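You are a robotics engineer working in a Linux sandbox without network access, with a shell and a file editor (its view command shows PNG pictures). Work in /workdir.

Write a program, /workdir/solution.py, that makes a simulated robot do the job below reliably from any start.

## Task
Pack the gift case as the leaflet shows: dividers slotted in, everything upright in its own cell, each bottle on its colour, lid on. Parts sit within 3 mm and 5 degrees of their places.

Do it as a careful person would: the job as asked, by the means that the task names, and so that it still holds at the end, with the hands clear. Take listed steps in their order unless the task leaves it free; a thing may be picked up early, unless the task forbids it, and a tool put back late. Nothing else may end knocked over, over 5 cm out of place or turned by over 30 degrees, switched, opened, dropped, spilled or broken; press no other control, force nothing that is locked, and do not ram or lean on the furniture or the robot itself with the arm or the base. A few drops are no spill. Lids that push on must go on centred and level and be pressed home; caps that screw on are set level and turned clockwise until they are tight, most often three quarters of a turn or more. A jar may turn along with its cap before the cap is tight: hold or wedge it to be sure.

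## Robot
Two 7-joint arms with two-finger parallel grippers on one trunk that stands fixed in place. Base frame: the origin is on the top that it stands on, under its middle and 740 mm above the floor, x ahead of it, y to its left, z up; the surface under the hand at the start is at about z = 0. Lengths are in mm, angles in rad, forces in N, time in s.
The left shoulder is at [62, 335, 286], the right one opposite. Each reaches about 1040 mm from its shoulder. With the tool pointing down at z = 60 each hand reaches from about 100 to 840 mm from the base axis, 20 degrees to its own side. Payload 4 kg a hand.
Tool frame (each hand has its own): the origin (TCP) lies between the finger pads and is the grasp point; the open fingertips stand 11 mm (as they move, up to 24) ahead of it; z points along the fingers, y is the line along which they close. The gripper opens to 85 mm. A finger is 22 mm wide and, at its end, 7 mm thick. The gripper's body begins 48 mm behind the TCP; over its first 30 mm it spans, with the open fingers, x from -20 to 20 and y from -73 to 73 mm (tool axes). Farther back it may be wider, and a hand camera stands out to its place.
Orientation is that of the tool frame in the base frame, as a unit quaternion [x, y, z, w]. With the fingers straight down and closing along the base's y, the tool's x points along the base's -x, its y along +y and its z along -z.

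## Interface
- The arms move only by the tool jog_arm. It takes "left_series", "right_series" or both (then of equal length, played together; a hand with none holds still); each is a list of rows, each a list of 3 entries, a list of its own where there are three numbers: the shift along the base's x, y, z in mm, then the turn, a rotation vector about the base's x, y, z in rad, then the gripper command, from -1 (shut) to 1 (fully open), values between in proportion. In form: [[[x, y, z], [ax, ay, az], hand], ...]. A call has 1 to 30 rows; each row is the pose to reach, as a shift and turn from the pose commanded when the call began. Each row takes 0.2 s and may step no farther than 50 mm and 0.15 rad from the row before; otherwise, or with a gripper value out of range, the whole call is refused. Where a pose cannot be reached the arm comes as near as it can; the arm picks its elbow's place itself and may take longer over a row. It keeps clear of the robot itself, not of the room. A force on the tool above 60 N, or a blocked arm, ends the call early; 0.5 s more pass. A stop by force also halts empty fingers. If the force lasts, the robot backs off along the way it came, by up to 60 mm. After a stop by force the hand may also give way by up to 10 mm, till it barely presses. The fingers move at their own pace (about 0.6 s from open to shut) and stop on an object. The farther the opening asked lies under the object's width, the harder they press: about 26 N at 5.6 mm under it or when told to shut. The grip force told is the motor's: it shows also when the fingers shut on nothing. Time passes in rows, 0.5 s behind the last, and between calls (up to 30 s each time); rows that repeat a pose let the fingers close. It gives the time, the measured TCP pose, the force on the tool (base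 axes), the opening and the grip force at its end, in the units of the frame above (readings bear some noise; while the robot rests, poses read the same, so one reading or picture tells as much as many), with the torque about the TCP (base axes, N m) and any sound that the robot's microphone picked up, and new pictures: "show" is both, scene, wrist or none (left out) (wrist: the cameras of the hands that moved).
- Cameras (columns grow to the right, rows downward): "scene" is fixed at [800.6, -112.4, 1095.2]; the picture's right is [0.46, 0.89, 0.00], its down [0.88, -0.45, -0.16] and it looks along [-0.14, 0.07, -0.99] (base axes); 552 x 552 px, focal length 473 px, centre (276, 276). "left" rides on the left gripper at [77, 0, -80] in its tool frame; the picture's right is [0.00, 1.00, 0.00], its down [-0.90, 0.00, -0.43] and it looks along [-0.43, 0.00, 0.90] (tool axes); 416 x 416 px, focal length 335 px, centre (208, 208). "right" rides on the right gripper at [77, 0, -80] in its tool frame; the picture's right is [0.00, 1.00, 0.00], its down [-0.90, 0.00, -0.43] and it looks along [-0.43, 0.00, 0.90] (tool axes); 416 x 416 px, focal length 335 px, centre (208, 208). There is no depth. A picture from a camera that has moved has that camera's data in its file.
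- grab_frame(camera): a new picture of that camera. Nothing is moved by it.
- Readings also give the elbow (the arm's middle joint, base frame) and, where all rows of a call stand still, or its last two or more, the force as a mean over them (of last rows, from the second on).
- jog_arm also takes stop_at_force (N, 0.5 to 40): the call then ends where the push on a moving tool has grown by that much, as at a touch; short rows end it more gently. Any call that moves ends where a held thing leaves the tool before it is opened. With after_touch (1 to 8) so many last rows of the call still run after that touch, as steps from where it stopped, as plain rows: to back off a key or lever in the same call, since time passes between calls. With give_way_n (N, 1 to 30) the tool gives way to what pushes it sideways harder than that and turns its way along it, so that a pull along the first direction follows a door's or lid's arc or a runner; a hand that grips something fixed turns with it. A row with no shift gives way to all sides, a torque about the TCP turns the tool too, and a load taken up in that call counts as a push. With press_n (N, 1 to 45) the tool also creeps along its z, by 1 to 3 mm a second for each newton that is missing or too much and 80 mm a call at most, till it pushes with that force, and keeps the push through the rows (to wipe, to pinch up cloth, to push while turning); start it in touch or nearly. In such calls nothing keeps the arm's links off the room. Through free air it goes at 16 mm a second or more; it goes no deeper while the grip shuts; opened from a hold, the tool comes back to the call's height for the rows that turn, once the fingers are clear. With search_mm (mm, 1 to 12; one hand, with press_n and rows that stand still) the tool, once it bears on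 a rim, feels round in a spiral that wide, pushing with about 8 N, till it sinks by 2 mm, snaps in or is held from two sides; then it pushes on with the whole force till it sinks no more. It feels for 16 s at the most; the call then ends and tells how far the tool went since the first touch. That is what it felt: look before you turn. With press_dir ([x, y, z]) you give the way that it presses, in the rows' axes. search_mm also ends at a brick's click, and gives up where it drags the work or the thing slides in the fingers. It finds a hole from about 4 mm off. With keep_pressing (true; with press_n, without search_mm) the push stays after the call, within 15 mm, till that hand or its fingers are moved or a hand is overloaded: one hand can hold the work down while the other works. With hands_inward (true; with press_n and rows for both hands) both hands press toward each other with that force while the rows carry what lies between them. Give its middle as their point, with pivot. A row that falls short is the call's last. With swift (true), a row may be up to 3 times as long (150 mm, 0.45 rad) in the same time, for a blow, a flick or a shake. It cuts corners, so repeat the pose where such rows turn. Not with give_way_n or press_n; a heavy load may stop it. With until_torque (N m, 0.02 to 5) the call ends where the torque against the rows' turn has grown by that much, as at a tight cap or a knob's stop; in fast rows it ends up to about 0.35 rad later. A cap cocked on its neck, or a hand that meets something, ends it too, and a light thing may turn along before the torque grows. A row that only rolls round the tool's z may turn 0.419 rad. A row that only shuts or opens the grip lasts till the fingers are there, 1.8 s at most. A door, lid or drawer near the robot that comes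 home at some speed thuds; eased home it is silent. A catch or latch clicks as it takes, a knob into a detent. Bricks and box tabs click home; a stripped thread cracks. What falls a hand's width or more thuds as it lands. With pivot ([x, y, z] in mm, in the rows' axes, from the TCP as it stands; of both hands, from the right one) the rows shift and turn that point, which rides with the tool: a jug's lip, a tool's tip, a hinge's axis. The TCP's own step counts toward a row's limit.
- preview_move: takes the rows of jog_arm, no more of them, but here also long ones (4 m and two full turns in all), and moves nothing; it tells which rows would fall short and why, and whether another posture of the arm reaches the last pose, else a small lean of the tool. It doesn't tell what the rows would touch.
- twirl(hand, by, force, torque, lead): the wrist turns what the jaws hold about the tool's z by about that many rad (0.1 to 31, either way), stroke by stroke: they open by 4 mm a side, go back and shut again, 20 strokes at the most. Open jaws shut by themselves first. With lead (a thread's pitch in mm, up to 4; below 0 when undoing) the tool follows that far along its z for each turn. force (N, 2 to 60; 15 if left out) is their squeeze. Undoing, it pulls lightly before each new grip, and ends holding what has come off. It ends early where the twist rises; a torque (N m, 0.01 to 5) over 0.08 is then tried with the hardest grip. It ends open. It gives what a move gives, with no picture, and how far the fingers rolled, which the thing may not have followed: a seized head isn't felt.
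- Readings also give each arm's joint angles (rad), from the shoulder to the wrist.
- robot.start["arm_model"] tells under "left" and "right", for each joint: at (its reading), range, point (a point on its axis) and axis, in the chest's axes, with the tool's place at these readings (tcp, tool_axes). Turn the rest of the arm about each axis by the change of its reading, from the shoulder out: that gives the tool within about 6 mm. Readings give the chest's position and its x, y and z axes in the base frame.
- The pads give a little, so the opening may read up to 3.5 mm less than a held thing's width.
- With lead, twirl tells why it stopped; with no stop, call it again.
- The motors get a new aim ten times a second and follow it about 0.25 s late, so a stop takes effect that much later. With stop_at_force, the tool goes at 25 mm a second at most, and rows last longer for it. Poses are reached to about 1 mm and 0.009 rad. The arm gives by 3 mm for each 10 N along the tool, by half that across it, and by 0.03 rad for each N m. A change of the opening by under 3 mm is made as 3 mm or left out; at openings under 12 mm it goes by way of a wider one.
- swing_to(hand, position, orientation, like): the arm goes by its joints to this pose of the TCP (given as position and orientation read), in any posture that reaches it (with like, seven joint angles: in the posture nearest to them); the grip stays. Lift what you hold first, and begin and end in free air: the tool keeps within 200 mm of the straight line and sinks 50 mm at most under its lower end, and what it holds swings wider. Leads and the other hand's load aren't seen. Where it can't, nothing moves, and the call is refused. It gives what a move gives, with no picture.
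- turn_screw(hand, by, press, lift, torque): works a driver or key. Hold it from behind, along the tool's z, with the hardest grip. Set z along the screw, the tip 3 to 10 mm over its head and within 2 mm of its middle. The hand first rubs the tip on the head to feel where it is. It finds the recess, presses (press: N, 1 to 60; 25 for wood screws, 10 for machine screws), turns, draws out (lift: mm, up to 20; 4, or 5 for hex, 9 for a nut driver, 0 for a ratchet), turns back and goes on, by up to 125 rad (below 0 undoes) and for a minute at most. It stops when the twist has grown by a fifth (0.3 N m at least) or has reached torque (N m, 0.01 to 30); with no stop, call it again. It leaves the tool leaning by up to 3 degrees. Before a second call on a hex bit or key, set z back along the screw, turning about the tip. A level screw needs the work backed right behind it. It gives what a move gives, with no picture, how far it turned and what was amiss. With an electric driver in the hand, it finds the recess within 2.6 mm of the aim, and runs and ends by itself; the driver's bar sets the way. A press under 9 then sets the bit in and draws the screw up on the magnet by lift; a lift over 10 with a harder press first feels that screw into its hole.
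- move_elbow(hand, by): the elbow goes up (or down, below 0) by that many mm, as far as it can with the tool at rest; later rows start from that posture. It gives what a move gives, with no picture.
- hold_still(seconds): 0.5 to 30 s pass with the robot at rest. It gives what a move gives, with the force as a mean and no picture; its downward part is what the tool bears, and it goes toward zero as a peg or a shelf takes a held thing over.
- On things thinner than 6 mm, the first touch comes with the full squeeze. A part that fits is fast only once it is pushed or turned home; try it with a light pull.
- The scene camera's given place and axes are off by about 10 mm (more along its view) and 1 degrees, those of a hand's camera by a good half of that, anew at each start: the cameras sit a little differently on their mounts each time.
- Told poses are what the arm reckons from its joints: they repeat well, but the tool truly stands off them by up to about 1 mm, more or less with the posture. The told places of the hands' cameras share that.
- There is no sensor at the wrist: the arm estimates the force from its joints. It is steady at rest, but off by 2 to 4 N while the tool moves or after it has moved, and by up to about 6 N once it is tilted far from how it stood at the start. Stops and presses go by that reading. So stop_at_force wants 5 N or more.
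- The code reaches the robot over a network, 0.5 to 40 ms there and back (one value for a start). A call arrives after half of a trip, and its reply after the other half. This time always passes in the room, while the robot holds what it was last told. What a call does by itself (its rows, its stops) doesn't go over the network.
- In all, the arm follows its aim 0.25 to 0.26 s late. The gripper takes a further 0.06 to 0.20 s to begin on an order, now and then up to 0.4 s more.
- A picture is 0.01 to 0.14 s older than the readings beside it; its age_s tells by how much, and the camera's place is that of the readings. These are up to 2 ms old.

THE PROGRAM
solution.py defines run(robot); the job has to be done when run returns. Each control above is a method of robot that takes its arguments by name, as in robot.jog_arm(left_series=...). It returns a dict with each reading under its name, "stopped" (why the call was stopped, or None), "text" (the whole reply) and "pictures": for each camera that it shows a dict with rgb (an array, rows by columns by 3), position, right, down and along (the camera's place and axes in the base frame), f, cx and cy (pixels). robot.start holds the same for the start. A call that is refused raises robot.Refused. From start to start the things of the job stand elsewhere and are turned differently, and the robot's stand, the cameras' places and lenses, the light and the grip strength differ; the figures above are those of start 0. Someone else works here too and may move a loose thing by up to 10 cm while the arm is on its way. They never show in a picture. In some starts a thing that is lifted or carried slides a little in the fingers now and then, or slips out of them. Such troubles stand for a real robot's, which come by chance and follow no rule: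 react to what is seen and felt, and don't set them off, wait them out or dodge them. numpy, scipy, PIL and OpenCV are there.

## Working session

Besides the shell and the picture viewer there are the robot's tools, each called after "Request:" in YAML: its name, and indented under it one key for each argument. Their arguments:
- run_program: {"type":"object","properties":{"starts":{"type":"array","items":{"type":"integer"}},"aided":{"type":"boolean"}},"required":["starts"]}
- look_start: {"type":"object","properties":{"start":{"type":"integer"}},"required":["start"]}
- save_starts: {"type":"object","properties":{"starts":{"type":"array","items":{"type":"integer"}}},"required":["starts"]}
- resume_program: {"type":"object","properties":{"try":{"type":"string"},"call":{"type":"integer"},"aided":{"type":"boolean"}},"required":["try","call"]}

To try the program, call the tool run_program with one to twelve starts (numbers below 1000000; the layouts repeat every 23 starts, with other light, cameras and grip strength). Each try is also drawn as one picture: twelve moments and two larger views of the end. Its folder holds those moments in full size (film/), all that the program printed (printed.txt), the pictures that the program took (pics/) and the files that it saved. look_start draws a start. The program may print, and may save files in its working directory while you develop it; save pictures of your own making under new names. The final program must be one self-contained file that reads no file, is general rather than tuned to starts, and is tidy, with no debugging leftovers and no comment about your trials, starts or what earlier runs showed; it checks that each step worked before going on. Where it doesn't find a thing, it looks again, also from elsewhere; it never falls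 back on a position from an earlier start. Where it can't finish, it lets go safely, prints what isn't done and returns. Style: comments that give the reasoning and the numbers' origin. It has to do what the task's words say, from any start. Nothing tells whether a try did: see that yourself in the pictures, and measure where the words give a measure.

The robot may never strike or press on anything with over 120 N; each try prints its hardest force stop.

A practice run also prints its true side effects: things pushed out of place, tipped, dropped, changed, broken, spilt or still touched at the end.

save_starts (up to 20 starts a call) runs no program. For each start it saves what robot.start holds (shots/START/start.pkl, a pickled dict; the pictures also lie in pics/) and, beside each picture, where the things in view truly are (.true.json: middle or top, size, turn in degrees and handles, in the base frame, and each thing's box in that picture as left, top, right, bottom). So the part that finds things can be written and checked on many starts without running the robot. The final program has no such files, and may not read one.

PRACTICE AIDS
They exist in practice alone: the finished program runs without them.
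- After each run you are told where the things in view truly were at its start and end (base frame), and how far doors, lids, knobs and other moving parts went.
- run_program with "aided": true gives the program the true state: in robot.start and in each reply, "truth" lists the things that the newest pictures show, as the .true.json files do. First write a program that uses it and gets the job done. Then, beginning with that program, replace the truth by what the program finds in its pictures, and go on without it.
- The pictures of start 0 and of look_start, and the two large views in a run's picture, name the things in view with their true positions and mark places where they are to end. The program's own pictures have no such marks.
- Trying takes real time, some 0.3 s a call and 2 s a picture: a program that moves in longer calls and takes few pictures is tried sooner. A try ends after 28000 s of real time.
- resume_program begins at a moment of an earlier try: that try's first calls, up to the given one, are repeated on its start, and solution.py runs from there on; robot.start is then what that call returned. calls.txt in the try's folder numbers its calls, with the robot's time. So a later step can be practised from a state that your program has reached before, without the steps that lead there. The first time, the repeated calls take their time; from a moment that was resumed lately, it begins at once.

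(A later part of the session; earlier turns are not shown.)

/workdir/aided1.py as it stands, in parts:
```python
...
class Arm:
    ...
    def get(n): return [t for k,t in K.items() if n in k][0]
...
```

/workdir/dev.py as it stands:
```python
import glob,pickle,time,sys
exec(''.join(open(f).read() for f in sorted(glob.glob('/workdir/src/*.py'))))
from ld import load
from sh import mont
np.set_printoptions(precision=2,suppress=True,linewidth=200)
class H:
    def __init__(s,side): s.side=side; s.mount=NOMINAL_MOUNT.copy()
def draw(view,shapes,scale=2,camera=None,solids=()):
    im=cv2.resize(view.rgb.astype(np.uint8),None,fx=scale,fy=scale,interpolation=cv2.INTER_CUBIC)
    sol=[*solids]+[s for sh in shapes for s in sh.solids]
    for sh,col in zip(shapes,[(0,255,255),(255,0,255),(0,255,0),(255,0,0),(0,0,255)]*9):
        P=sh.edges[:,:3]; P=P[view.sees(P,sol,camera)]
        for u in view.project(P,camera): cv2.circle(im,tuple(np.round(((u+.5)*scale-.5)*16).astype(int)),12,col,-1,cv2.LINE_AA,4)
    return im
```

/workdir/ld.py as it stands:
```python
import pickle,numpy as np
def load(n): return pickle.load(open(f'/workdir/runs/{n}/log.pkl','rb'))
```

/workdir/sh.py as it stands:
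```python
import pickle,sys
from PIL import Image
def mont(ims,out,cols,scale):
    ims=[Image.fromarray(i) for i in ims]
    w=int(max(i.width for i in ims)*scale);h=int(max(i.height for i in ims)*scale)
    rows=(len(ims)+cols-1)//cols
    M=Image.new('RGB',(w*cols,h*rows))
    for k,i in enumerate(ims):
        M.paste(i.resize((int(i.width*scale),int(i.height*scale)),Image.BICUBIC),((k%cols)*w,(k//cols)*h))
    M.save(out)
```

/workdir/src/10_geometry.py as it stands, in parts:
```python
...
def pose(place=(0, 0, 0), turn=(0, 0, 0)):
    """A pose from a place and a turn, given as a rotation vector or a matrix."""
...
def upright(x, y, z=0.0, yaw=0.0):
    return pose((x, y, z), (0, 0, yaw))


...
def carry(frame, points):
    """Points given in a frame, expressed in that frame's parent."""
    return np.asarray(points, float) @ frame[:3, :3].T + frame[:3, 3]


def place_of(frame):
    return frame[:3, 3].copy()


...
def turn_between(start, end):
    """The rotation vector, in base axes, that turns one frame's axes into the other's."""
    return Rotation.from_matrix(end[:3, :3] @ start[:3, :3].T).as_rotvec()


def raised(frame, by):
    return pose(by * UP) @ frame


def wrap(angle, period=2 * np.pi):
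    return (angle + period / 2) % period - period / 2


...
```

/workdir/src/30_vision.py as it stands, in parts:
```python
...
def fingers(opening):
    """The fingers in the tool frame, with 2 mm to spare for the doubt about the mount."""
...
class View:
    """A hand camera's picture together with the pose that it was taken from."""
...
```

View /workdir/v/a.png

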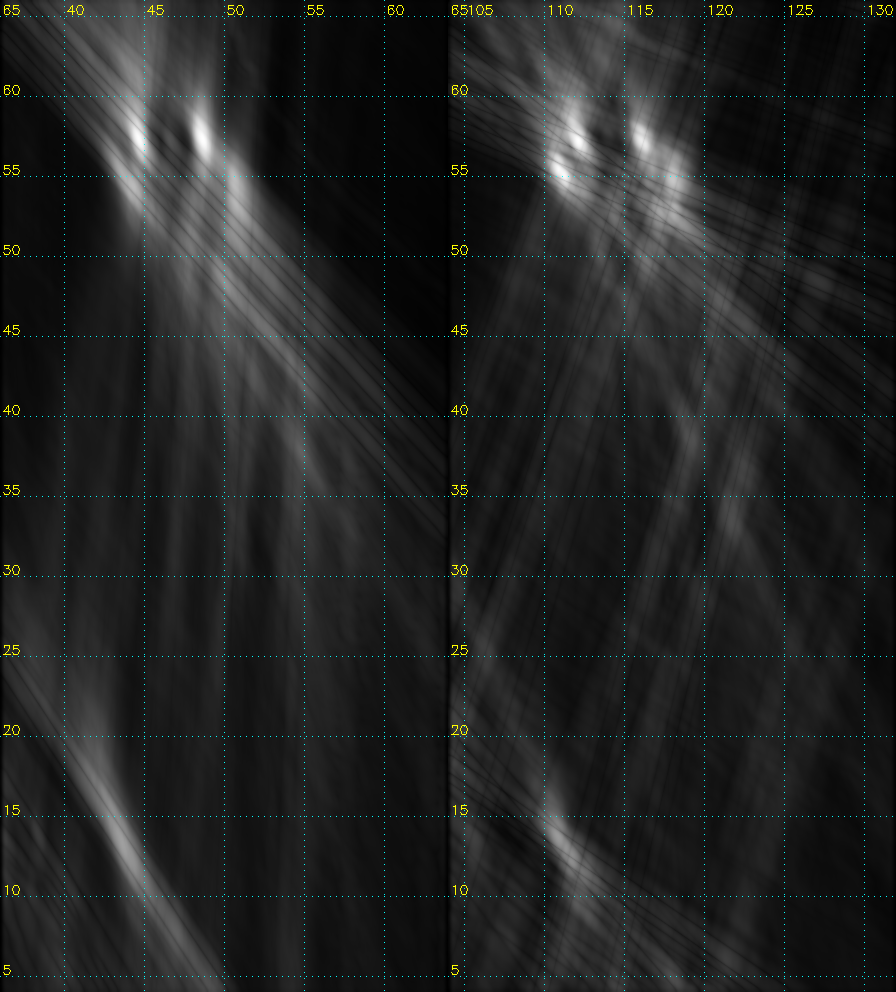

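```bash
cd /workdir
cat > src/40_hand.py <<'E'

# ------------------------------------------------------------------------------------------
# The arms
# ------------------------------------------------------------------------------------------

class Trouble(Exception):
    """A step cannot be done."""


class Slipped(Trouble):
    """The held thing has left the fingers."""


POINTING_DOWN = pose(turn=np.diag([-1.0, 1.0, -1.0]))
CAMERA_TILT = 0.446    # between the line of sight and the fingers
WRIST_BACK = 310       # from the TCP to the wrist's centre, by the arm model
WRIST_REACH = 722      # from the shoulder to the wrist: 735 stretched out, less a margin
HEADINGS = (-0.25, 5.0)  # the wrist joint's range as a yaw of the left hand; mirrored for the right


def tool_pose(place, yaw, lean=0.0):
    """The fingers pointing down. At yaw 0 the camera is on the robot's side and looks away from
    it; a positive lean tips the line of sight toward the vertical."""
    return upright(*place, yaw) @ pose(turn=(0, lean, 0)) @ POINTING_DOWN


class Hand:
    """One arm. Moves are planned from the measured pose, so errors never add up."""

    def __init__(self, robot, side, readings):
        self.robot, self.side, self.readings = robot, side, readings
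        self.sign = 1 if side == "left" else -1
        self.shoulder = np.array([62.0, self.sign * 335.0, 286.0])
        self.mount = NOMINAL_MOUNT
        self.opening = 85.0
        self.holding = False

    def reading(self, name):
        return np.array(self.readings[f"{self.side}_{name}"], float)

    @property
    def tool(self):
        return pose(self.reading("position"), Rotation.from_quat(self.reading("orientation")).as_matrix())

    def heading(self, frame):
        """A tool pose's yaw, unwrapped so that its cut lies in the wrist's dead angle."""
        quaternion = Rotation.from_matrix((frame @ POINTING_DOWN)[:3, :3]).as_quat()
        middle = self.sign * np.mean(HEADINGS)
        return middle + wrap(2 * np.arctan2(quaternion[2], quaternion[3]) - middle)

    def stretch(self, frame):
        return np.linalg.norm(carry(frame, (0, 0, -WRIST_BACK)) - self.shoulder)

    def reaches(self, *frames):
        return all(self.stretch(frame) <= WRIST_REACH
                   and HEADINGS[0] <= self.sign * self.heading(frame) <= HEADINGS[1] for frame in frames)

    def aimed(self, target, distance, yaw, slant, row=0.1):
        """The tool pose whose camera looks at a point from `slant` off the vertical. The point
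        lies `row` rad above the picture's centre, since the fingers fill the lower corners."""
        frame = tool_pose((0, 0, 0), yaw, CAMERA_TILT - slant - row)
        sight = np.array([np.cos(yaw) * np.sin(slant), np.sin(yaw) * np.sin(slant), -np.cos(slant)])
        frame[:3, 3] = target - distance * sight - place_of(frame @ self.mount)
        return frame

    def send(self, rows, **options):
        """Plays rows of (shift, turn) and gives the reply."""
        grip = self.opening / 42.5 - 1
        series = [[[float(v) for v in shift], [float(v) for v in turn], grip] for shift, turn in rows]
        reply = self.robot.jog_arm(**{self.side + "_series": series}, **options)
        self.readings.update(reply)
        if self.holding and self.reading("width") < 1.0:  # the thinnest part is 3 mm thick
            self.holding = False
            raise Slipped("it slipped out of the fingers")
        return reply

    def move(self, goal, step=45.0):
        """Goes straight to a pose through free air, starting and ending gently."""
        start = self.tool
        yaws = np.array([self.heading(start), self.heading(goal)])
        tilts = np.array([turn_between(tool_pose((0, 0, 0), yaw), frame)
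                          for yaw, frame in zip(yaws, (start, goal))])
        places = np.array([place_of(start), place_of(goal)])
        angle = abs(yaws[1] - yaws[0]) + np.linalg.norm(tilts[1] - tilts[0])
        # A cosine ramp peaks at pi / 2 of its mean speed; a row may turn 0.15 rad at most.
        count = int(np.pi / 2 * max(np.linalg.norm(places[1] - places[0]) / step, angle / 0.14)) + 1
        path = []
        for share in (1 - np.cos(np.pi * np.arange(1, count + 1) / count)) / 2:
            mix = np.array([1 - share, share])
            path.append(pose(mix @ places, mix @ tilts) @ tool_pose((0, 0, 0), mix @ yaws))
        for first in range(0, count, 22):  # 22 rows stay under half a turn
            part = path[first:first + 22]
            reply = self.send([(place_of(f) - place_of(start), turn_between(start, f)) for f in part])
            if reply["stopped"]:
                raise Trouble(f"the {self.side} arm was stopped: {reply['stopped']}")
            start = part[-1]
        if np.linalg.norm(place_of(self.tool) - places[1]) > 12:
            raise Trouble(f"the {self.side} arm cannot reach {np.round(places[1])}")

    def nudge(self, shift, turn=(0, 0, 0), step=4.0, touch=None):
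        """A slow move from the commanded pose; true if it ended at a push of `touch` newtons."""
        count = min(30, int(max(np.linalg.norm(shift) / step, np.linalg.norm(turn) / 0.05)) + 1)
        rows = [(np.multiply(shift, k / count), np.multiply(turn, k / count)) for k in range(1, count + 1)]
        return bool(self.send(rows, **({"stop_at_force": touch} if touch else {}))["stopped"])

    def set_opening(self, opening):
        """Opens or shuts the fingers, and gives the width that they come to."""
        self.opening, self.holding = float(opening), False
        self.send([((0, 0, 0), (0, 0, 0))] * 3)
        return float(self.reading("width"))

    def look(self):
        """A picture is up to 0.14 s older than the readings, so it is taken after a pause."""
        return View(self, self.send([((0, 0, 0), (0, 0, 0))], show="wrist"))

    def resting_pose(self):
        """Out of the other arm's way, and well above the leaflet (275 mm high)."""
        return tool_pose((450, self.sign * 430, 340), self.sign * np.pi / 2)

    def unwind(self):
        """Swings to the resting pose in the elbow-up posture that HEADINGS holds for."""
        goal = self.resting_pose()
        posture = (self.sign * -0.05, 0.45, -0.6, 1.45, 0.25, 1.45, 1.1)
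        self.readings.update(self.robot.swing_to(
            hand=self.side, position=place_of(goal).tolist(), like=list(posture),
            orientation=Rotation.from_matrix(goal[:3, :3]).as_quat().tolist()))

E
cat > devwrap.py <<'E'

# ---------------- development wrapper ----------------
import pickle as _pk, time as _tm, traceback as _tb
np.set_printoptions(precision=2,suppress=True,linewidth=220)
_LOGF=open('log.txt','w'); _REC=[]
def LOG(*a): print(*a,file=_LOGF,flush=True)
class _Rec:
    def __init__(s,r): s._r=r; s.start=r.start; s.Refused=r.Refused; s.n=0; _REC.append(('start',{},dict(r.start)))
    def __getattr__(s,name):
        f=getattr(s._r,name)
        def g(**kw):
            s.n+=1
            try: o=f(**kw)
            except Exception as e: LOG('#%d'%s.n,name,'REFUSED',e); _REC.append((name,kw,None)); raise
            _REC.append((name,kw,{k:v for k,v in o.items() if k!='text'}))
            side=kw.get('hand') or ('left' if 'left_series' in kw else 'right')
            extra=[k+':'+str(o[k])[:60] for k in o if 'reach' in k or 'sound' in k or 'short' in k or 'heard' in k]
            if side+'_position' in o: LOG('  #%d'%s.n,name[:3],side[0],o['t'],len(kw.get(side+'_series',[])),o[side+'_position'],'F',o[side+'_force'],'w',o[side+'_width'],{k:v for k,v in kw.items() if k in('stop_at_force','show','press_n')} or '',(o['stopped'] or '')[:90],*extra)
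            return o
        return g
_run=run
def run(robot):
    try: _run(_Rec(robot))
    except Exception: LOG(_tb.format_exc()); raise
    finally: _pk.dump(_REC,open('rec.pkl','wb'))
E
cat > mk.py <<'E'
import glob,sys
src=''.join(open(f).read() for f in sorted(glob.glob('/workdir/src/*.py')))
for f in sys.argv[1:]: src+='\n'+open(f).read()
open('/workdir/solution.py','w').write(src.rstrip()+'\n')
E
python - <<'E'
from ld import *
for n in ('008_start1','008_start2','008_start8'):
    for t,s,o in load(n):
        if t in('cal','survey','rack'): print(n,t,s,o[s+'_position'],o[s+'_joint angles'],o[s+'_elbow'])
    break
import pickle
for k in range(23):
    o=pickle.load(open(f'shots/{k}/start.pkl','rb')); print(k,o['left_position'],o['left_joint angles'],o['right_position'],o['right_joint angles'])
print(o['arm_model']['left'])
E
```

```text
008_start1 survey left [470.1, 499.9, 339.9] [-0.864, 0.665, -1.087, 1.145, 0.564, 1.833, 3.06] [219.0, 529.8, 619.9]
008_start1 survey left [470.0, 300.3, 340.0] [-0.518, 0.592, -1.086, 1.258, 0.422, 1.754, 2.648] [256.0, 452.1, 637.9]
008_start1 survey left [469.7, 99.3, 339.6] [0.017, 0.695, -0.998, 1.044, 0.421, 1.792, 2.281] [325.1, 334.1, 612.0]
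008_start1 survey right [470.4, -499.0, 340.5] [-0.881, 0.693, -1.164, 1.147, 0.607, 1.854, 3.023] [220.8, -539.9, 613.0]
008_start1 survey right [470.4, -300.2, 339.9] [-0.545, 0.627, -1.173, 1.258, 0.471, 1.773, 2.602] [262.8, -462.9, 630.1]
008_start1 survey right [470.1, -99.8, 339.9] [-0.003, 0.716, -1.066, 1.045, 0.464, 1.805, 2.255] [332.0, -339.1, 607.1]
008_start1 cal right [554.6, 20.7, 178.4] [0.335, 1.127, -0.901, 0.635, 0.604, 1.749, 2.304] [420.2, -212.9, 470.9]
008_start1 cal right [525.5, 47.8, 223.8] [0.428, 0.836, -0.618, 0.977, 0.445, 1.442, 0.642] [345.0, -207.1, 569.9]
008_start1 cal right [494.9, 20.3, 177.0] [0.661, 0.592, -0.178, 1.522, 0.361, 0.89, -1.005] [248.0, -190.8, 636.1]
008_start1 cal right [549.8, 44.6, 191.9] [0.522, 0.956, -0.412, 0.766, 0.33, 1.566, -0.017] [360.1, -165.0, 530.9]
008_start1 cal right [515.9, 29.4, 183.3] [0.323, 0.864, -0.771, 1.148, 0.583, 1.339, 1.325] [362.8, -236.1, 562.0]
008_start1 cal left [554.4, 19.9, 178.3] [0.239, 1.066, -0.859, 0.787, 0.546, 1.679, 2.328] [417.0, 249.9, 494.0]
008_start1 cal left [524.9, -7.5, 224.4] [0.377, 0.754, -0.538, 1.11, 0.368, 1.365, 0.707] [328.2, 230.9, 595.1]
008_start1 cal left [495.1, 20.6, 177.6] [0.649, 0.529, -0.091, 1.621, 0.286, 0.824, -0.902] [232.1, 206.0, 649.3]
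008_start1 cal left [549.1, -4.5, 191.8] [0.475, 0.878, -0.337, 0.916, 0.264, 1.485, 0.042] [349.0, 188.1, 556.1]
008_start1 cal left [515.5, 10.8, 184.1] [0.248, 0.798, -0.731, 1.258, 0.525, 1.272, 1.377] [351.1, 263.9, 582.9]
008_start1 rack right [609.9, -289.7, 229.1] [-0.262, 0.733, -0.681, 1.19, 0.447, 1.367, 1.189] [327.0, -408.0, 601.0]
0 [454.9, 67.9, 365.6] [0.412, 0.407, -0.284, 1.175, 0.11, 1.574, 2.47] [405.8, -216.7, 362.8] [-0.627, 0.344, -1.302, 1.524, 0.332, 1.525, 2.466]
1 [418.8, 189.7, 322.3] [-0.056, 0.227, -0.536, 1.587, 0.117, 1.361, 2.649] [483.2, -249.3, 279.1] [-0.536, 0.583, -1.197, 1.539, 0.546, 1.395, 2.44]
2 [431.7, 157.5, 326.8] [-0.024, 0.3, -0.621, 1.499, 0.175, 1.4, 2.538] [486.8, -241.0, 322.4] [-0.473, 0.518, -1.121, 1.417, 0.464, 1.491, 2.51]
3 [426.6, 171.1, 325.8] [-0.03, 0.267, -0.572, 1.534, 0.147, 1.384, 2.588] [412.7, -202.6, 351.0] [-0.545, 0.374, -1.262, 1.525, 0.356, 1.503, 2.419]
4 [424.8, 174.6, 334.9] [-0.274, 0.33, -0.93, 1.51, 0.262, 1.436, 2.47] [468.3, -276.0, 303.5] [-0.688, 0.634, -1.424, 1.539, 0.627, 1.508, 2.393]
5 [425.2, 175.2, 280.7] [-0.136, 0.318, -0.71, 1.651, 0.215, 1.253, 2.524] [484.0, -247.9, 336.4] [-0.517, 0.525, -1.19, 1.395, 0.485, 1.538, 2.503]
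6 [449.1, 98.4, 277.3] [0.185, 0.421, -0.52, 1.482, 0.213, 1.295, 2.414] [442.4, -390.6, 304.5] [0.667, 0.298, 1.096, 1.665, -0.271, 1.344, -2.67]
7 [441.9, 127.9, 321.3] [0.024, 0.37, -0.672, 1.44, 0.23, 1.41, 2.442] [492.2, -231.4, 268.5] [-0.435, 0.571, -1.079, 1.524, 0.51, 1.353, 2.45]
8 [422.7, 180.4, 295.6] [-0.066, 0.271, -0.588, 1.63, 0.155, 1.286, 2.594] [515.2, -260.2, 261.4] [-0.421, 0.567, -0.942, 1.482, 0.464, 1.328, 2.583]
9 [452.3, 82.8, 256.4] [0.243, 0.457, -0.483, 1.492, 0.218, 1.246, 2.389] [314.6, -719.3, 283.5] [-1.204, 0.415, -0.318, 1.429, 0.131, 1.316, -2.264]
10 [458.4, 39.7, 364.9] [0.534, 0.447, -0.166, 1.101, 0.072, 1.6, 2.459] [374.7, -266.9, 354.3] [2.075, -0.518, 1.274, 1.712, 0.494, 1.592, 2.311]
11 [495.0, 226.1, 269.8] [-0.353, 0.517, -0.925, 1.511, 0.421, 1.321, 2.527] [414.9, -198.4, 353.1] [-0.459, 0.318, -1.105, 1.513, 0.283, 1.484, 2.492]
12 [509.0, 191.9, 259.5] [-0.222, 0.56, -0.859, 1.457, 0.429, 1.318, 2.473] [475.4, -263.8, 298.4] [-0.609, 0.571, -1.269, 1.527, 0.546, 1.447, 2.459]
13 [434.2, 151.2, 304.1] [0.141, 0.293, -0.405, 1.546, 0.117, 1.325, 2.583] [477.6, -259.7, 316.6] [-0.602, 0.59, -1.323, 1.47, 0.571, 1.518, 2.433]
14 [442.5, 124.8, 302.5] [0.12, 0.36, -0.531, 1.485, 0.183, 1.346, 2.48] [453.8, -299.5, 301.7] [-0.796, 0.656, -1.522, 1.597, 0.658, 1.52, 2.388]
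15 [444.5, 120.9, 287.7] [0.086, 0.389, -0.595, 1.51, 0.222, 1.309, 2.438] [481.1, -252.6, 321.9] [-0.576, 0.602, -1.335, 1.443, 0.585, 1.543, 2.412]
16 [434.8, 149.1, 300.1] [-0.086, 0.36, -0.749, 1.545, 0.25, 1.335, 2.452] [479.8, -256.1, 291.2] [-0.569, 0.574, -1.23, 1.525, 0.543, 1.426, 2.45]
17 [536.1, 88.2, 305.6] [0.239, 0.595, -0.45, 1.098, 0.248, 1.499, 2.505] [455.6, -297.0, 331.1] [-0.78, 0.583, -1.468, 1.517, 0.581, 1.559, 2.468]
18 [484.1, 246.6, 267.1] [-0.182, 0.382, -0.531, 1.574, 0.201, 1.241, 2.759] [439.9, -133.8, 304.7] [0.03, 0.361, -0.635, 1.497, 0.216, 1.353, 2.459]
19 [446.4, 109.8, 276.7] [0.131, 0.41, -0.567, 1.51, 0.225, 1.286, 2.419] [426.5, -169.8, 332.5] [-0.183, 0.312, -0.812, 1.506, 0.225, 1.421, 2.503]
20 [428.4, 167.5, 317.1] [-0.234, 0.349, -0.902, 1.541, 0.278, 1.386, 2.452] [459.1, -291.0, 337.3] [-0.749, 0.562, -1.426, 1.487, 0.557, 1.564, 2.487]
21 [358.3, 115.1, 358.4] [0.311, 0.15, -0.367, 1.541, 0.054, 1.461, 2.463] [475.4, -263.2, 276.4] [-0.602, 0.586, -1.25, 1.578, 0.564, 1.388, 2.44]
22 [447.0, 107.8, 288.5] [0.237, 0.379, -0.408, 1.482, 0.152, 1.311, 2.484] [478.4, -256.6, 335.2] [-0.592, 0.6, -1.365, 1.415, 0.585, 1.587, 2.419]
{'at': [0.23649, 0.37909, -0.40911, 1.48248, 0.15254, 1.31074, 2.48308], 'range': [[-3.05433, 3.05433], [-2.19911, 2.19911], [-3.05433, 3.05433], [0.03491, 2.53073], [-3.05433, 3.05433], [-2.04204, 2.04204], [-3.05433, 3.05433]], 'point': [[60.0, 330.0, -128.3], [61.3, 335.2, 0.0], [138.4, 323.2, 195.5], [210.4, 299.8, 391.9], [366.1, 171.3, 339.4], [446.9, 108.5, 312.3], [446.9, 108.2, 144.8]], 'axis': [[0.0, 0.0, -1.0], [0.2343, 0.9722, 0.0], [0.3597, -0.0867, 0.929], [0.5742, 0.8054, -0.1472], [0.7643, -0.5918, -0.2562], [0.6122, 0.7907, -0.0003], [0.0005, -0.0008, -1.0]], 'slides': [False, False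, False, False, False, False, False], 'tcp': [447.0, 108.1, 2.8], 'tool_axes': [[-1.0, 0.0003, -0.0005], [0.0003, 1.0, -0.0008], [0.0005, -0.0008, -1.0]]}
```

```bash
cd /workdir && sed -i 's/posture = (self.sign \* -0.05, 0.45, -0.6, 1.45, 0.25, 1.45, 1.1)/posture = (-0.6, 0.45, -0.7, 1.4, 0.3, 1.5, 1.4)  # both arms read alike in mirrored postures/' src/40_hand.py && cat > e1.py <<'E'
def run(robot):
    rd=dict(robot.start); L,R=Hand(robot,'left',rd),Hand(robot,'right',rd)
    T=robot.start['truth']
    ld=np.array([t for t in T if 'long' in t['name']][0]['centre']); C=ld[:2]+[-35,290]
    for h in (L,R):
        h.unwind(); LOG(h.side,h.reading('joint angles'),h.reading('elbow'))
    for h in (L,R):
        for x,ys in ((440,(520,380,240,100)),(590,(100,240,380,520))):
            for y in ys:
                h.move(h.aimed(np.array([x,h.sign*y,100.]),330,h.sign*np.pi/2,0,0)); h.look(); LOG('survey',h.reading('joint angles'),h.reading('elbow'))
        for yaw in (0,1,2,3):
            h.move(h.aimed(np.r_[C,14],290,h.sign*yaw*np.pi/2,0.36,0.086)); h.look(); LOG('cal',h.reading('joint angles'),h.reading('elbow'))
        h.move(raised(h.tool,80))
        h.move(h.resting_pose())
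    # fine motion
    for yaw,dy in ((-1.5*np.pi,0),(0,-67.5),(0,22.5)):
        for mode in (0,1):
            R.move(tool_pose([C[0]+40,C[1]-100,230],yaw+.2*(1 if yaw<0 else -1)))
            g=tool_pose([C[0],C[1]+dy,165],yaw); R.move(g)
            def err(): return np.r_[place_of(R.tool)-place_of(g),turn_between(g,R.tool)*1e3]
            LOG('E0',yaw,mode,err())
            for k in range(7):
                g=raised(g,-3); e=err()
                R.nudge(np.r_[-e[:2]*(0.7*mode),-3],-e[3:]/1e3*0.7*mode,step=1,touch=8); LOG('E',err())
            for k in range(2):
                g=raised(g,-15); R.nudge([0,0,-15],step=1,touch=8); LOG('EE',err())
E
python mk.py e1.py devwrap.py
```

```text
(no output)
```

Request:
run_program:
  starts: [3,6,9,10]
  aided: true

```text
start 3: the program ran to its end; ended at 241 s after 127 calls; force stops 0; side effects: none; picture: runs/010_start3/film.png
truly, at the start (base frame, mm): long divider middle [560.0, -270.0, 36.0], turned 90.0 degrees; short divider middle [660.0, -335.0, 36.0], turned 90.0 degrees; short divider middle [660.0, -205.0, 36.0], turned 90.0 degrees; short divider middle [610.0, -335.0, 36.0], turned 90.0 degrees; short divider middle [610.0, -205.0, 36.0], turned 90.0 degrees; cherry gift bottle middle [698.0, 293.0, 55.0], turned 174.0 degrees; ginger gift bottle middle [386.0, 97.0, 55.0], turned 57.0 degrees; lemon gift bottle middle [384.0, 299.0, 55.0], turned -67.0 degrees; mint gift bottle middle [461.0, 444.0, 55.0], turned -58.0 degrees; vanilla gift bottle middle [553.0, 374.0, 55.0], turned 85.0 degrees; cinnamon gift bottle middle [517.0, 183.0, 55.0], turned -126.0 degrees; elderberry gift bottle middle [610.0, 266.0, 55.0], turned 67.0 degrees; lavender gift bottle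 middle [412.0, -7.0, 55.0], turned 132.0 degrees; recipe tube middle [615.0, 409.0, 53.0], turned 20.0 degrees; bar measure middle [481.0, 338.0, 51.0], turned 147.0 degrees; gift case lid middle [450.0, -270.0, 56.0], turned 90.0 degrees
truly, at the end (base frame, mm): long divider middle [560.0, -270.0, 36.0], turned 90.0 degrees; short divider middle [660.0, -335.0, 36.0], turned 90.0 degrees; short divider middle [660.0, -205.0, 36.0], turned 90.0 degrees; short divider middle [610.0, -335.0, 36.0], turned 90.0 degrees; short divider middle [610.0, -205.0, 36.0], turned 90.0 degrees; cherry gift bottle middle [698.0, 293.0, 55.0], turned 174.0 degrees; ginger gift bottle middle [386.0, 97.0, 55.0], turned 57.0 degrees; lemon gift bottle middle [384.0, 299.0, 55.0], turned -67.0 degrees; mint gift bottle middle [461.0, 444.0, 55.0], turned -58.0 degrees; vanilla gift bottle middle [553.0, 374.0, 55.0], turned 85.0 degrees; cinnamon gift bottle middle [517.0, 183.0, 55.0], turned -126.0 degrees; elderberry gift bottle middle [610.0, 266.0, 55.0], turned 67.0 degrees; lavender gift bottle middle [412.0, -7.0, 55.0], turned 132.0 degrees; recipe tube middle [615.0, 409.0, 53.0], turned 20.0 degrees; bar measure middle [481.0, 338.0, 51.0], turned 147.0 degrees; gift case lid middle [450.0, -270.0, 56.0], turned 90.0 degrees

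start 6: the program ran to its end; ended at 252 s after 127 calls; force stops 0; side effects: none; picture: runs/010_start6/film.png
truly, at the start (base frame, mm): long divider middle [560.0, -370.0, 36.0], turned 90.0 degrees; short divider middle [660.0, -435.0, 36.0], turned 90.0 degrees; short divider middle [660.0, -305.0, 36.0], turned 90.0 degrees; short divider middle [610.0, -435.0, 36.0], turned 90.0 degrees; short divider middle [610.0, -305.0, 36.0], turned 90.0 degrees; cherry gift bottle middle [696.0, 235.0, 55.0], turned -12.0 degrees; ginger gift bottle middle [626.0, -47.0, 55.0], turned 9.0 degrees; lemon gift bottle middle [453.0, 260.0, 55.0], turned 20.0 degrees; mint gift bottle middle [646.0, 333.0, 55.0], turned 6.0 degrees; vanilla gift bottle middle [570.0, 215.0, 55.0], turned 161.0 degrees; cinnamon gift bottle middle [430.0, -30.0, 55.0], turned -101.0 degrees; elderberry gift bottle middle [635.0, 170.0, 55.0], turned 56.0 degrees; lavender gift bottle middle [391.0, 64.0, 55.0], turned -5.0 degrees; recipe tube middle [510.0, 334.0, 53.0], turned -107.0 degrees; bar measure middle [635.0, 240.0, 51.0], turned 90.0 degrees; gift case lid middle [450.0, -370.0, 56.0], turned 90.0 degrees
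truly, at the end (base frame, mm): long divider middle [560.0, -370.0, 36.0], turned 90.0 degrees; short divider middle [660.0, -435.0, 36.0], turned 90.0 degrees; short divider middle [660.0, -305.0, 36.0], turned 90.0 degrees; short divider middle [610.0, -435.0, 36.0], turned 90.0 degrees; short divider middle [610.0, -305.0, 36.0], turned 90.0 degrees; cherry gift bottle middle [696.0, 235.0, 55.0], turned -12.0 degrees; ginger gift bottle middle [626.0, -47.0, 55.0], turned 9.0 degrees; lemon gift bottle middle [453.0, 260.0, 55.0], turned 20.0 degrees; mint gift bottle middle [646.0, 333.0, 55.0], turned 6.0 degrees; vanilla gift bottle middle [570.0, 215.0, 55.0], turned 161.0 degrees; cinnamon gift bottle middle [430.0, -30.0, 55.0], turned -101.0 degrees; elderberry gift bottle middle [635.0, 170.0, 55.0], turned 56.0 degrees; lavender gift bottle middle [391.0, 64.0, 55.0], turned -5.0 degrees; recipe tube middle [510.0, 334.0, 53.0], turned -107.0 degrees; bar measure middle [635.0, 240.0, 51.0], turned 90.0 degrees; gift case lid middle [450.0, -370.0, 56.0], turned 90.0 degrees

start 9: the program ran to its end; ended at 252 s after 127 calls; force stops 0; side effects: none; picture: runs/010_start9/film.png
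truly, at the start (base frame, mm): long divider middle [510.0, -320.0, 36.0], turned 90.0 degrees; short divider middle [610.0, -385.0, 36.0], turned 90.0 degrees; short divider middle [610.0, -255.0, 36.0], turned 90.0 degrees; short divider middle [560.0, -385.0, 36.0], turned 90.0 degrees; short divider middle [560.0, -255.0, 36.0], turned 90.0 degrees; cherry gift bottle middle [646.0, 289.0, 55.0], turned -139.0 degrees; ginger gift bottle middle [633.0, -1.0, 55.0], turned -159.0 degrees; lemon gift bottle middle [345.0, 244.0, 55.0], turned -158.0 degrees; mint gift bottle middle [602.0, 362.0, 55.0], turned 157.0 degrees; vanilla gift bottle middle [495.0, 290.0, 55.0], turned 111.0 degrees; cinnamon gift bottle middle [347.0, 174.0, 55.0], turned -72.0 degrees; elderberry gift bottle middle [565.0, 293.0, 55.0], turned -155.0 degrees; lavender gift bottle middle [340.0, -59.0, 55.0], turned -108.0 degrees; recipe tube middle [451.0, 374.0, 53.0], turned -179.0 degrees; bar measure middle [428.0, 299.0, 51.0], turned 69.0 degrees; gift case lid middle [400.0, -320.0, 56.0], turned 90.0 degrees
truly, at the end (base frame, mm): long divider middle [510.0, -320.0, 36.0], turned 90.0 degrees; short divider middle [610.0, -385.0, 36.0], turned 90.0 degrees; short divider middle [610.0, -255.0, 36.0], turned 90.0 degrees; short divider middle [560.0, -385.0, 36.0], turned 90.0 degrees; short divider middle [560.0, -255.0, 36.0], turned 90.0 degrees; cherry gift bottle middle [646.0, 289.0, 55.0], turned -139.0 degrees; ginger gift bottle middle [633.0, -1.0, 55.0], turned -159.0 degrees; lemon gift bottle middle [345.0, 244.0, 55.0], turned -158.0 degrees; mint gift bottle middle [602.0, 362.0, 55.0], turned 157.0 degrees; vanilla gift bottle middle [495.0, 290.0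, 55.0], turned 111.0 degrees; cinnamon gift bottle middle [347.0, 174.0, 55.0], turned -72.0 degrees; elderberry gift bottle middle [565.0, 293.0, 55.0], turned -155.0 degrees; lavender gift bottle middle [340.0, -59.0, 55.0], turned -108.0 degrees; recipe tube middle [451.0, 374.0, 53.0], turned -179.0 degrees; bar measure middle [428.0, 299.0, 51.0], turned 69.0 degrees; gift case lid middle [400.0, -320.0, 56.0], turned 90.0 degrees

start 10: the program ran to its end; ended at 248 s after 127 calls; force stops 0; side effects: none; picture: runs/010_start10/film.png
truly, at the start (base frame, mm): long divider middle [560.0, -370.0, 36.0], turned 90.0 degrees; short divider middle [660.0, -435.0, 36.0], turned 90.0 degrees; short divider middle [660.0, -305.0, 36.0], turned 90.0 degrees; short divider middle [610.0, -435.0, 36.0], turned 90.0 degrees; short divider middle [610.0, -305.0, 36.0], turned 90.0 degrees; cherry gift bottle middle [545.0, 170.0, 55.0], turned 100.0 degrees; ginger gift bottle middle [624.0, -88.0, 55.0], turned 109.0 degrees; lemon gift bottle middle [395.0, 192.0, 55.0], turned -116.0 degrees; mint gift bottle middle [606.0, 344.0, 55.0], turned -144.0 degrees; vanilla gift bottle middle [618.0, 234.0, 55.0], turned 107.0 degrees; cinnamon gift bottle middle [569.0, 79.0, 55.0], turned 20.0 degrees; elderberry gift bottle middle [661.0, 166.0, 55.0], turned 174.0 degrees; lavender gift bottle middle [657.0, 86.0, 55.0], turned 12.0 degrees; recipe tube middle [480.0, 311.0, 53.0], turned 47.0 degrees; bar measure middle [682.0, 242.0, 51.0], turned 39.0 degrees; gift case lid middle [450.0, -370.0, 56.0], turned 90.0 degrees
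truly, at the end (base frame, mm): long divider middle [560.0, -370.0, 36.0], turned 90.0 degrees; short divider middle [660.0, -435.0, 36.0], turned 90.0 degrees; short divider middle [660.0, -305.0, 36.0], turned 90.0 degrees; short divider middle [610.0, -435.0, 36.0], turned 90.0 degrees; short divider middle [610.0, -305.0, 36.0], turned 90.0 degrees; cherry gift bottle middle [545.0, 170.0, 55.0], turned 100.0 degrees; ginger gift bottle middle [624.0, -88.0, 55.0], turned 109.0 degrees; lemon gift bottle middle [395.0, 192.0, 55.0], turned -116.0 degrees; mint gift bottle middle [606.0, 344.0, 55.0], turned -144.0 degrees; vanilla gift bottle middle [618.0, 234.0, 55.0], turned 107.0 degrees; cinnamon gift bottle middle [569.0, 79.0, 55.0], turned 20.0 degrees; elderberry gift bottle middle [661.0, 166.0, 55.0], turned 174.0 degrees; lavender gift bottle middle [657.0, 86.0, 55.0], turned 12.0 degrees; recipe tube middle [480.0, 311.0, 53.0], turned 47.0 degrees; bar measure middle [682.0, 242.0, 51.0], turned 39.0 degrees; gift case lid middle [450.0, -370.0, 56.0], turned 90.0 degrees
```

```bash
cd /workdir && grep -E "^(left|right|cal)" runs/010_start6/log.txt runs/010_start9/log.txt -h | cut -c1-120 | head -12; grep -h -E "REFUSED|reach" runs/010*/log.txt | head -5; grep -E "^E" runs/010_start6/log.txt; grep -E "^E" runs/010_start9/log.txt | sed -n '11,20p;31,40p'; grep "#" runs/010_start6/log.txt | sed -n 3,14p
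```

```text
left [-0.79  0.29 -0.72  1.48  0.19  1.44  1.63] [139.1 418.9 690. ]
right [-0.78  0.29 -0.72  1.48  0.2   1.44  1.62] [ 138.9 -418.   689.9]
cal [ 0.43  0.9  -0.81  1.    0.61  1.45  2.05] [361.1 201.2 550. ]
cal [ 0.59  0.94 -0.5   0.78  0.39  1.5   0.65] [345.  147.9 537. ]
cal [ 0.64  0.9  -0.17  0.79  0.14  1.46 -0.76] [327.1 139.1 549. ]
cal [ 0.75  0.78  0.14  1.02 -0.1   1.35 -2.21] [279.8 132.  585.1]
cal [ 0.02  0.72 -0.91  1.43  0.58  1.27  2.17] [ 335.1 -331.9  605. ]
cal [ 0.27  0.68 -0.49  1.29  0.32  1.24  0.81] [ 316.  -266.1  614. ]
cal [ 0.41  0.65 -0.1   1.26  0.06  1.22 -0.51] [ 295.  -232.   620.9]
cal [ 0.6   0.58  0.26  1.41 -0.16  1.18 -1.9 ] [ 253.  -203.9  638. ]
left [-0.79  0.29 -0.73  1.48  0.19  1.44  1.63] [138.1 418.1 690. ]
right [-0.8   0.3  -0.74  1.49  0.2   1.44  1.62] [ 137.8 -419.9  688.9]
E0 -4.71238898038469 0 [-0.5   0.   -0.5  -2.83 -0.   -0.  ]
E [-0.5  -0.1   0.4  -2.83 -0.   -0.  ]
E [-0.6  -0.1   0.   -2.83 -0.   -0.  ]
E [-0.5  -0.1   0.2  -2.83 -0.   -0.  ]
E [-0.4  -0.5   0.   -2.83 -0.   -0.  ]
E [-0.3   0.1  -0.1  -2.83 -0.   -0.  ]
E [-0.4  -0.2   0.6  -2.83 -0.   -0.  ]
E [-0.8  -0.4   0.1  -2.83 -0.   -0.  ]
EE [-0.7  -0.1   0.2  -2.83 -0.   -0.  ]
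EE [-0.3  -0.2   0.6  -2.83 -0.   -0.  ]
E0 -4.71238898038469 1 [-0.6   0.2  -1.   -2.83 -0.    5.66]
E [-0.1  -0.4  -1.3  -0.    2.83 -1.41]
E [ 0.4   0.   -1.2  -0.    2.83 -1.41]
E [-0.3   0.9  -1.3   5.66 -5.66 -2.83]
E [ 0.1  -0.2  -0.9   0.    0.   -1.41]
E [-0.2  -0.4  -1.2   0.    0.   -1.41]
E [ 0.   -0.3  -1.1   0.    0.   -1.41]
E [ 0.1   0.   -1.    0.    0.    7.07]
EE [ 0.5   0.3  -0.9   0.    0.    7.07]
EE [-0.2   0.1  -1.3   0.    0.    7.07]
E0 0 0 [-0.7  1.  -0.2 -4.   6.   2. ]
E [ 0.   0.1  0.1 -4.   6.   0. ]
E [ 0.1  0.2  0.  -4.   6.   0. ]
E [ 0.   0.2  0.5 -4.   6.   0. ]
E [-0.4  0.   0.  -4.   6.   0. ]
E [ 0.   0.1 -0.2 -4.   6.   0. ]
E [-0.1  0.1  0.4 -4.   6.   0. ]
E [-0.2  0.3 -0.1 -4.   6.   0. ]
EE [-0.3  0.3  0.3 -4.   6.   0. ]
EE [-0.2  0.6 -0.4 -4.   6.   0. ]
E0 0 1 [-0.3  0.9 -0.5 -6.   2.   4. ]
E [ 0.5  0.1 -0.9 -4.   4.   2. ]
E [ 0.  -0.3 -0.3  4.  -4.  -6. ]
E [ 0.1 -0.3 -0.7  4.  -4.   4. ]
E [ 0.1  0.  -0.3 -4.   4.   4. ]
E [-0.3  0.8 -0.9 -4.   4.  -6. ]
E [ 0.3 -0.2  0.4  4.  -4.   2. ]
E [-0.3 -0.5 -0.9  4.  -4.   4. ]
EE [-0.4 -0.2 -0.6  4.  -4.   2. ]
EE [-0.4 -0.3 -0.4  4.  -4.   4. ]
E0 0 0 [-0.5  0.5 -0.8 -8.  -4.  -6. ]
E [ -0.1   0.5  -0.5 -10.   -4.    2. ]
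E [ -0.2   0.2  -1.  -10.   -4.    2. ]
E [ -0.4   0.3  -0.7 -10.   -4.    2. ]
E [ 0.   0.3 -0.2 -8.  -4.   2. ]
E [-0.4  0.  -0.4 -8.  -4.   2. ]
E [ -0.2   0.   -0.4 -10.   -4.    2. ]
E [ -0.3   0.   -0.5 -10.   -4.    2. ]
EE [ -0.3  -0.2  -0.9 -10.   -4.    2. ]
EE [-0.2 -0.3  0.  -8.  -4.   2. ]
E0 0 1 [ 0.2  0.  -0.7 -6.   0.   0. ]
E [ 0.6  0.3  0.2 -6.   0.  -2. ]
E [-0.1  0.1  0.4  2.   0.   0. ]
E [-0.1 -0.1 -0.4  2.   0.   0. ]
E [-0.2  0.2  0.4  2.   0.   0. ]
E [0.  0.5 0.  2.  0.  0. ]
E [ 0.3 -0.4 -0.3  2.   0.   0. ]
E [ 0.2 -0.5  0.2  2.   0.   0. ]
EE [ 0.  -0.4  0.1  2.   0.   0. ]
EE [-0.7 -0.7  0.   2.   0.   0. ]
E0 -4.71238898038469 1 [-0.6   0.6  -0.9  -2.83 -0.    5.66]
E [-0.2   0.6  -0.5   0.    0.   -2.83]
E [-0.1   0.5  -0.7   0.    0.   -2.83]
E [ 0.7  -0.4  -1.1   0.    0.   -2.83]
E [-0.4   0.1  -0.9   1.41  4.24  2.83]
E [ 0.5   0.   -0.7   1.41  4.24  2.83]
E [-0.6  -0.2  -0.8   0.   -2.83  2.83]
E [ 0.   -0.1  -0.6  -2.83 -2.83 -5.66]
EE [ 0.2   0.2  -0.4  -2.83 -2.83 -5.66]
EE [-0.1   0.4  -0.9  -2.83 -2.83 -5.66]
E0 0 1 [ 0.1  1.  -0.4 -4.   4.   0. ]
E [ 0.   0.1 -0.4 -2.   4.  -2. ]
E [-0.1 -0.5 -0.4  2.  -4.  -2. ]
E [ 0.2 -0.3 -0.4  2.  -4.  -2. ]
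E [ 0.  -0.2 -0.7  2.  -4.  -2. ]
E [-0.1  0.6 -0.1 -4.   6.   4. ]
E [-0.1  0.4 -0.2 -2.   4.   4. ]
E [-0.4 -0.7 -0.5  4.  -4.  -6. ]
EE [ 0.2 -0.7 -0.5  4.  -6.  -6. ]
EE [ 0.1 -0.6 -0.7  4.  -6.  -4. ]
  #3 jog l 18.5 5 [439.8, 554.2, 325.4] F [1.6, 1.0, -0.5] w 85.2  
  #4 jog l 20.0 1 [439.1, 555.0, 325.1] F [1.7, 0.8, -0.5] w 85.2 {'show': 'wrist'} 
  #5 jog l 21.7 5 [440.4, 414.7, 324.2] F [1.2, 1.7, 0.5] w 85.2  
  #6 jog l 22.4 1 [440.4, 414.7, 324.2] F [1.1, 1.6, 0.4] w 85.2 {'show': 'wrist'} 
  #7 jog l 23.9 5 [439.5, 275.0, 324.6] F [2.7, 1.6, 1.7] w 85.2  
  #8 jog l 24.7 1 [439.5, 275.2, 324.7] F [2.6, 1.4, 1.7] w 85.2 {'show': 'wrist'} 
  #9 jog l 26.2 5 [440.3, 134.3, 324.2] F [0.7, 1.7, 0.5] w 85.2  
  #10 jog l 26.9 1 [440.6, 134.8, 324.1] F [0.6, 1.9, 0.4] w 85.2 {'show': 'wrist'} 
  #11 jog l 28.8 6 [589.8, 134.9, 324.8] F [1.1, 1.5, 1.2] w 85.2  
  #12 jog l 29.6 1 [589.5, 135.1, 324.8] F [1.1, 1.4, 1.0] w 85.2 {'show': 'wrist'} 
  #13 jog l 31.3 5 [590.3, 275.5, 324.9] F [1.9, 1.1, 0.6] w 85.2  
  #14 jog l 32.0 1 [590.4, 275.1, 324.8] F [1.9, 1.1, 0.6] w 85.2 {'show': 'wrist'} 
```

```bash
cd /workdir && cat >> ld.py <<'E'
def rec(n): return pickle.load(open(f'/workdir/runs/{n}/rec.pkl','rb'))
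def pics(R): return [(i,s,o) for i,(n,k,o) in enumerate(R) if o and n!='start' for s in o.get('pictures',{}) if s!='scene']
E
python -c "
from ld import *
from sh import mont
P=pics(rec('010_start3')); print(len(P))
mont([o['pictures'][s]['rgb'] for i,s,o in P],'v/a.png',6,.7)"
```

```text
24
```

View /workdir/v/a.png

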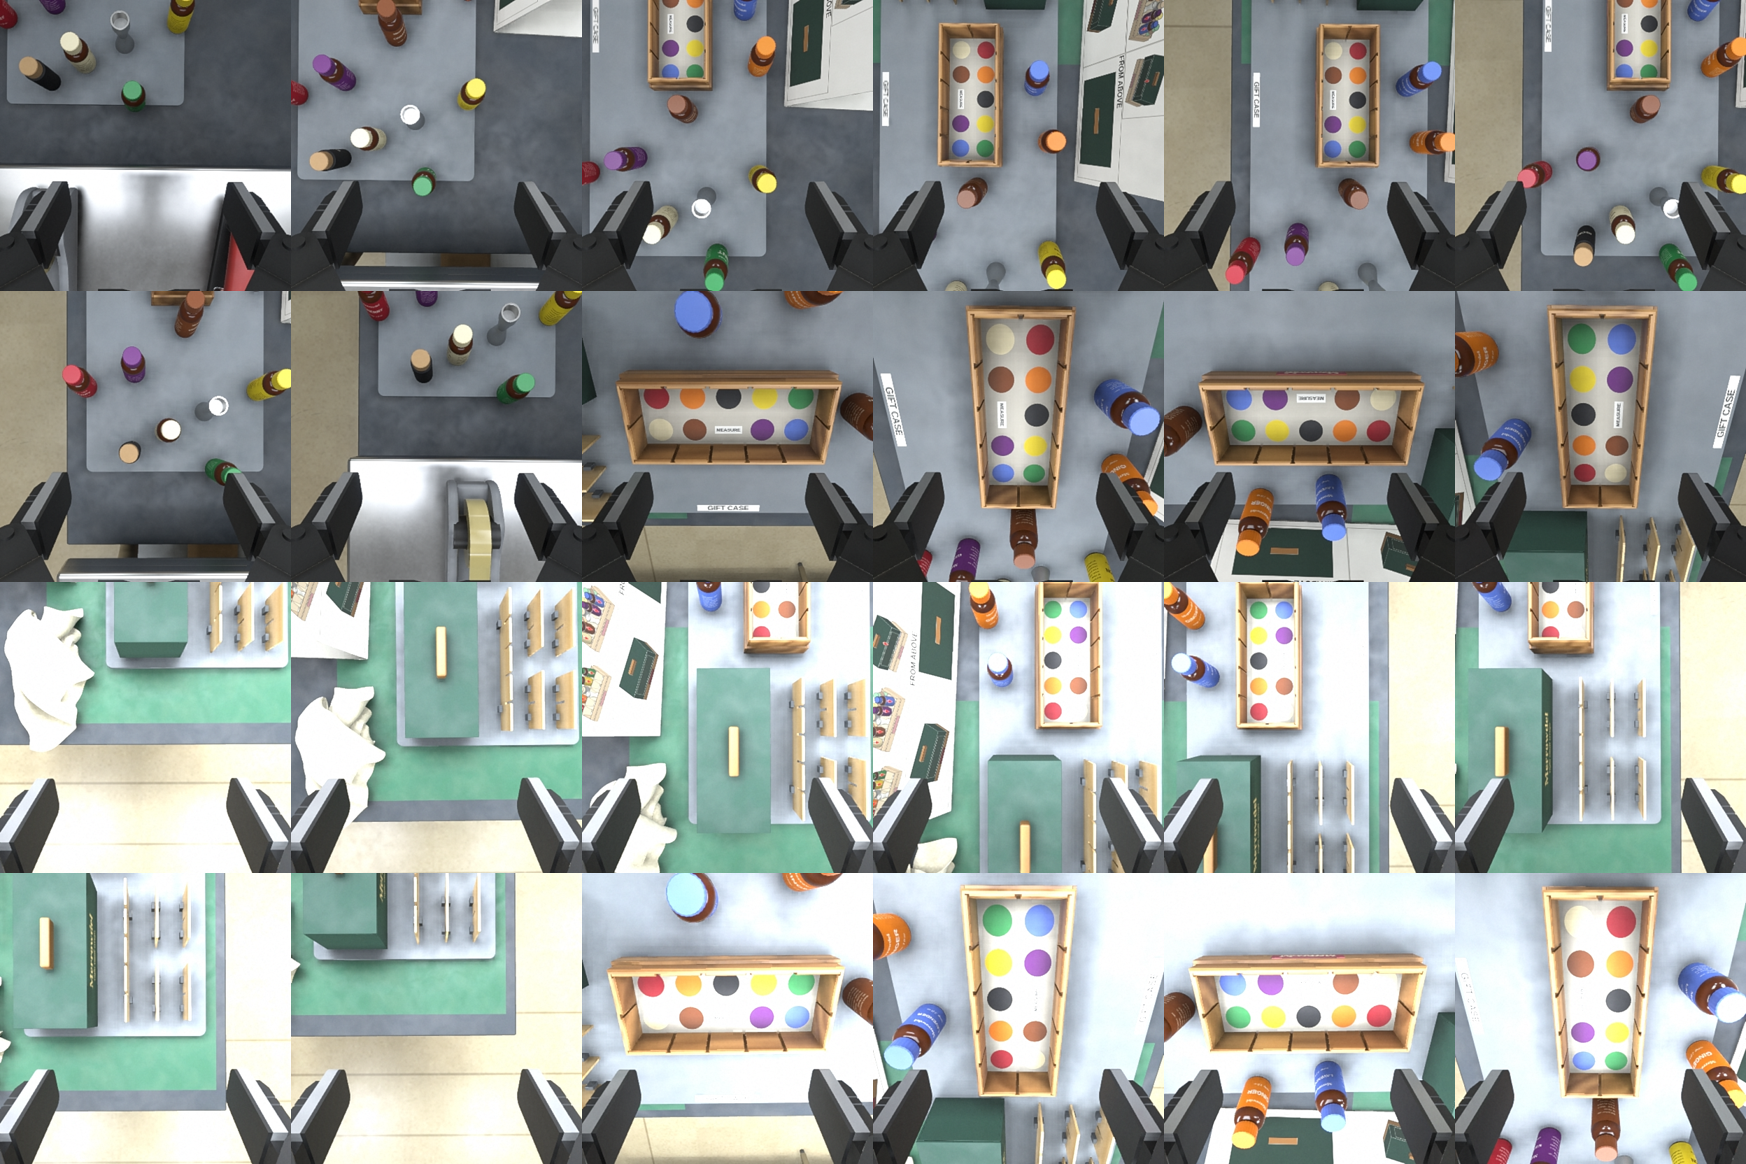

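```bash
cd /workdir && cat > e2.py <<'E'
def run(robot):
    rd=dict(robot.start); L,R=Hand(robot,'left',rd),Hand(robot,'right',rd)
    C=np.array([525,20.])
    for h in (L,R): h.unwind()
    R.move(tool_pose([C[0],C[1],170],-np.pi/2)); R.look(); R.look()
    Z=(0,0,0)
    def st(s,t=Z,**k): R.send([(s,t),(s,t)],show='wrist',**k)
    for k in range(10): st((0,.25,0))
    for k in range(8): st((.25,0,0))
    for k in range(8): st((0,0,-1))
    for k in range(6): st((0,0,-3),touch) if 0 else R.send([((0,0,-1),Z),((0,0,-2),Z),((0,0,-3),Z)],show='wrist',stop_at_force=8)
    for k in range(8): st(Z,(0,0,.003))
    for k in range(6): R.send([((5,5,5),(.03,.03,.03))]*2+[((0,.25,0),(0,0,.002))]*2,show='wrist')
    for k in range(4): R.send([((0,.25,-1),Z)]*2,show='wrist',give_way_n=3)
E
python mk.py e2.py devwrap.py
```

```text
(no output)
```

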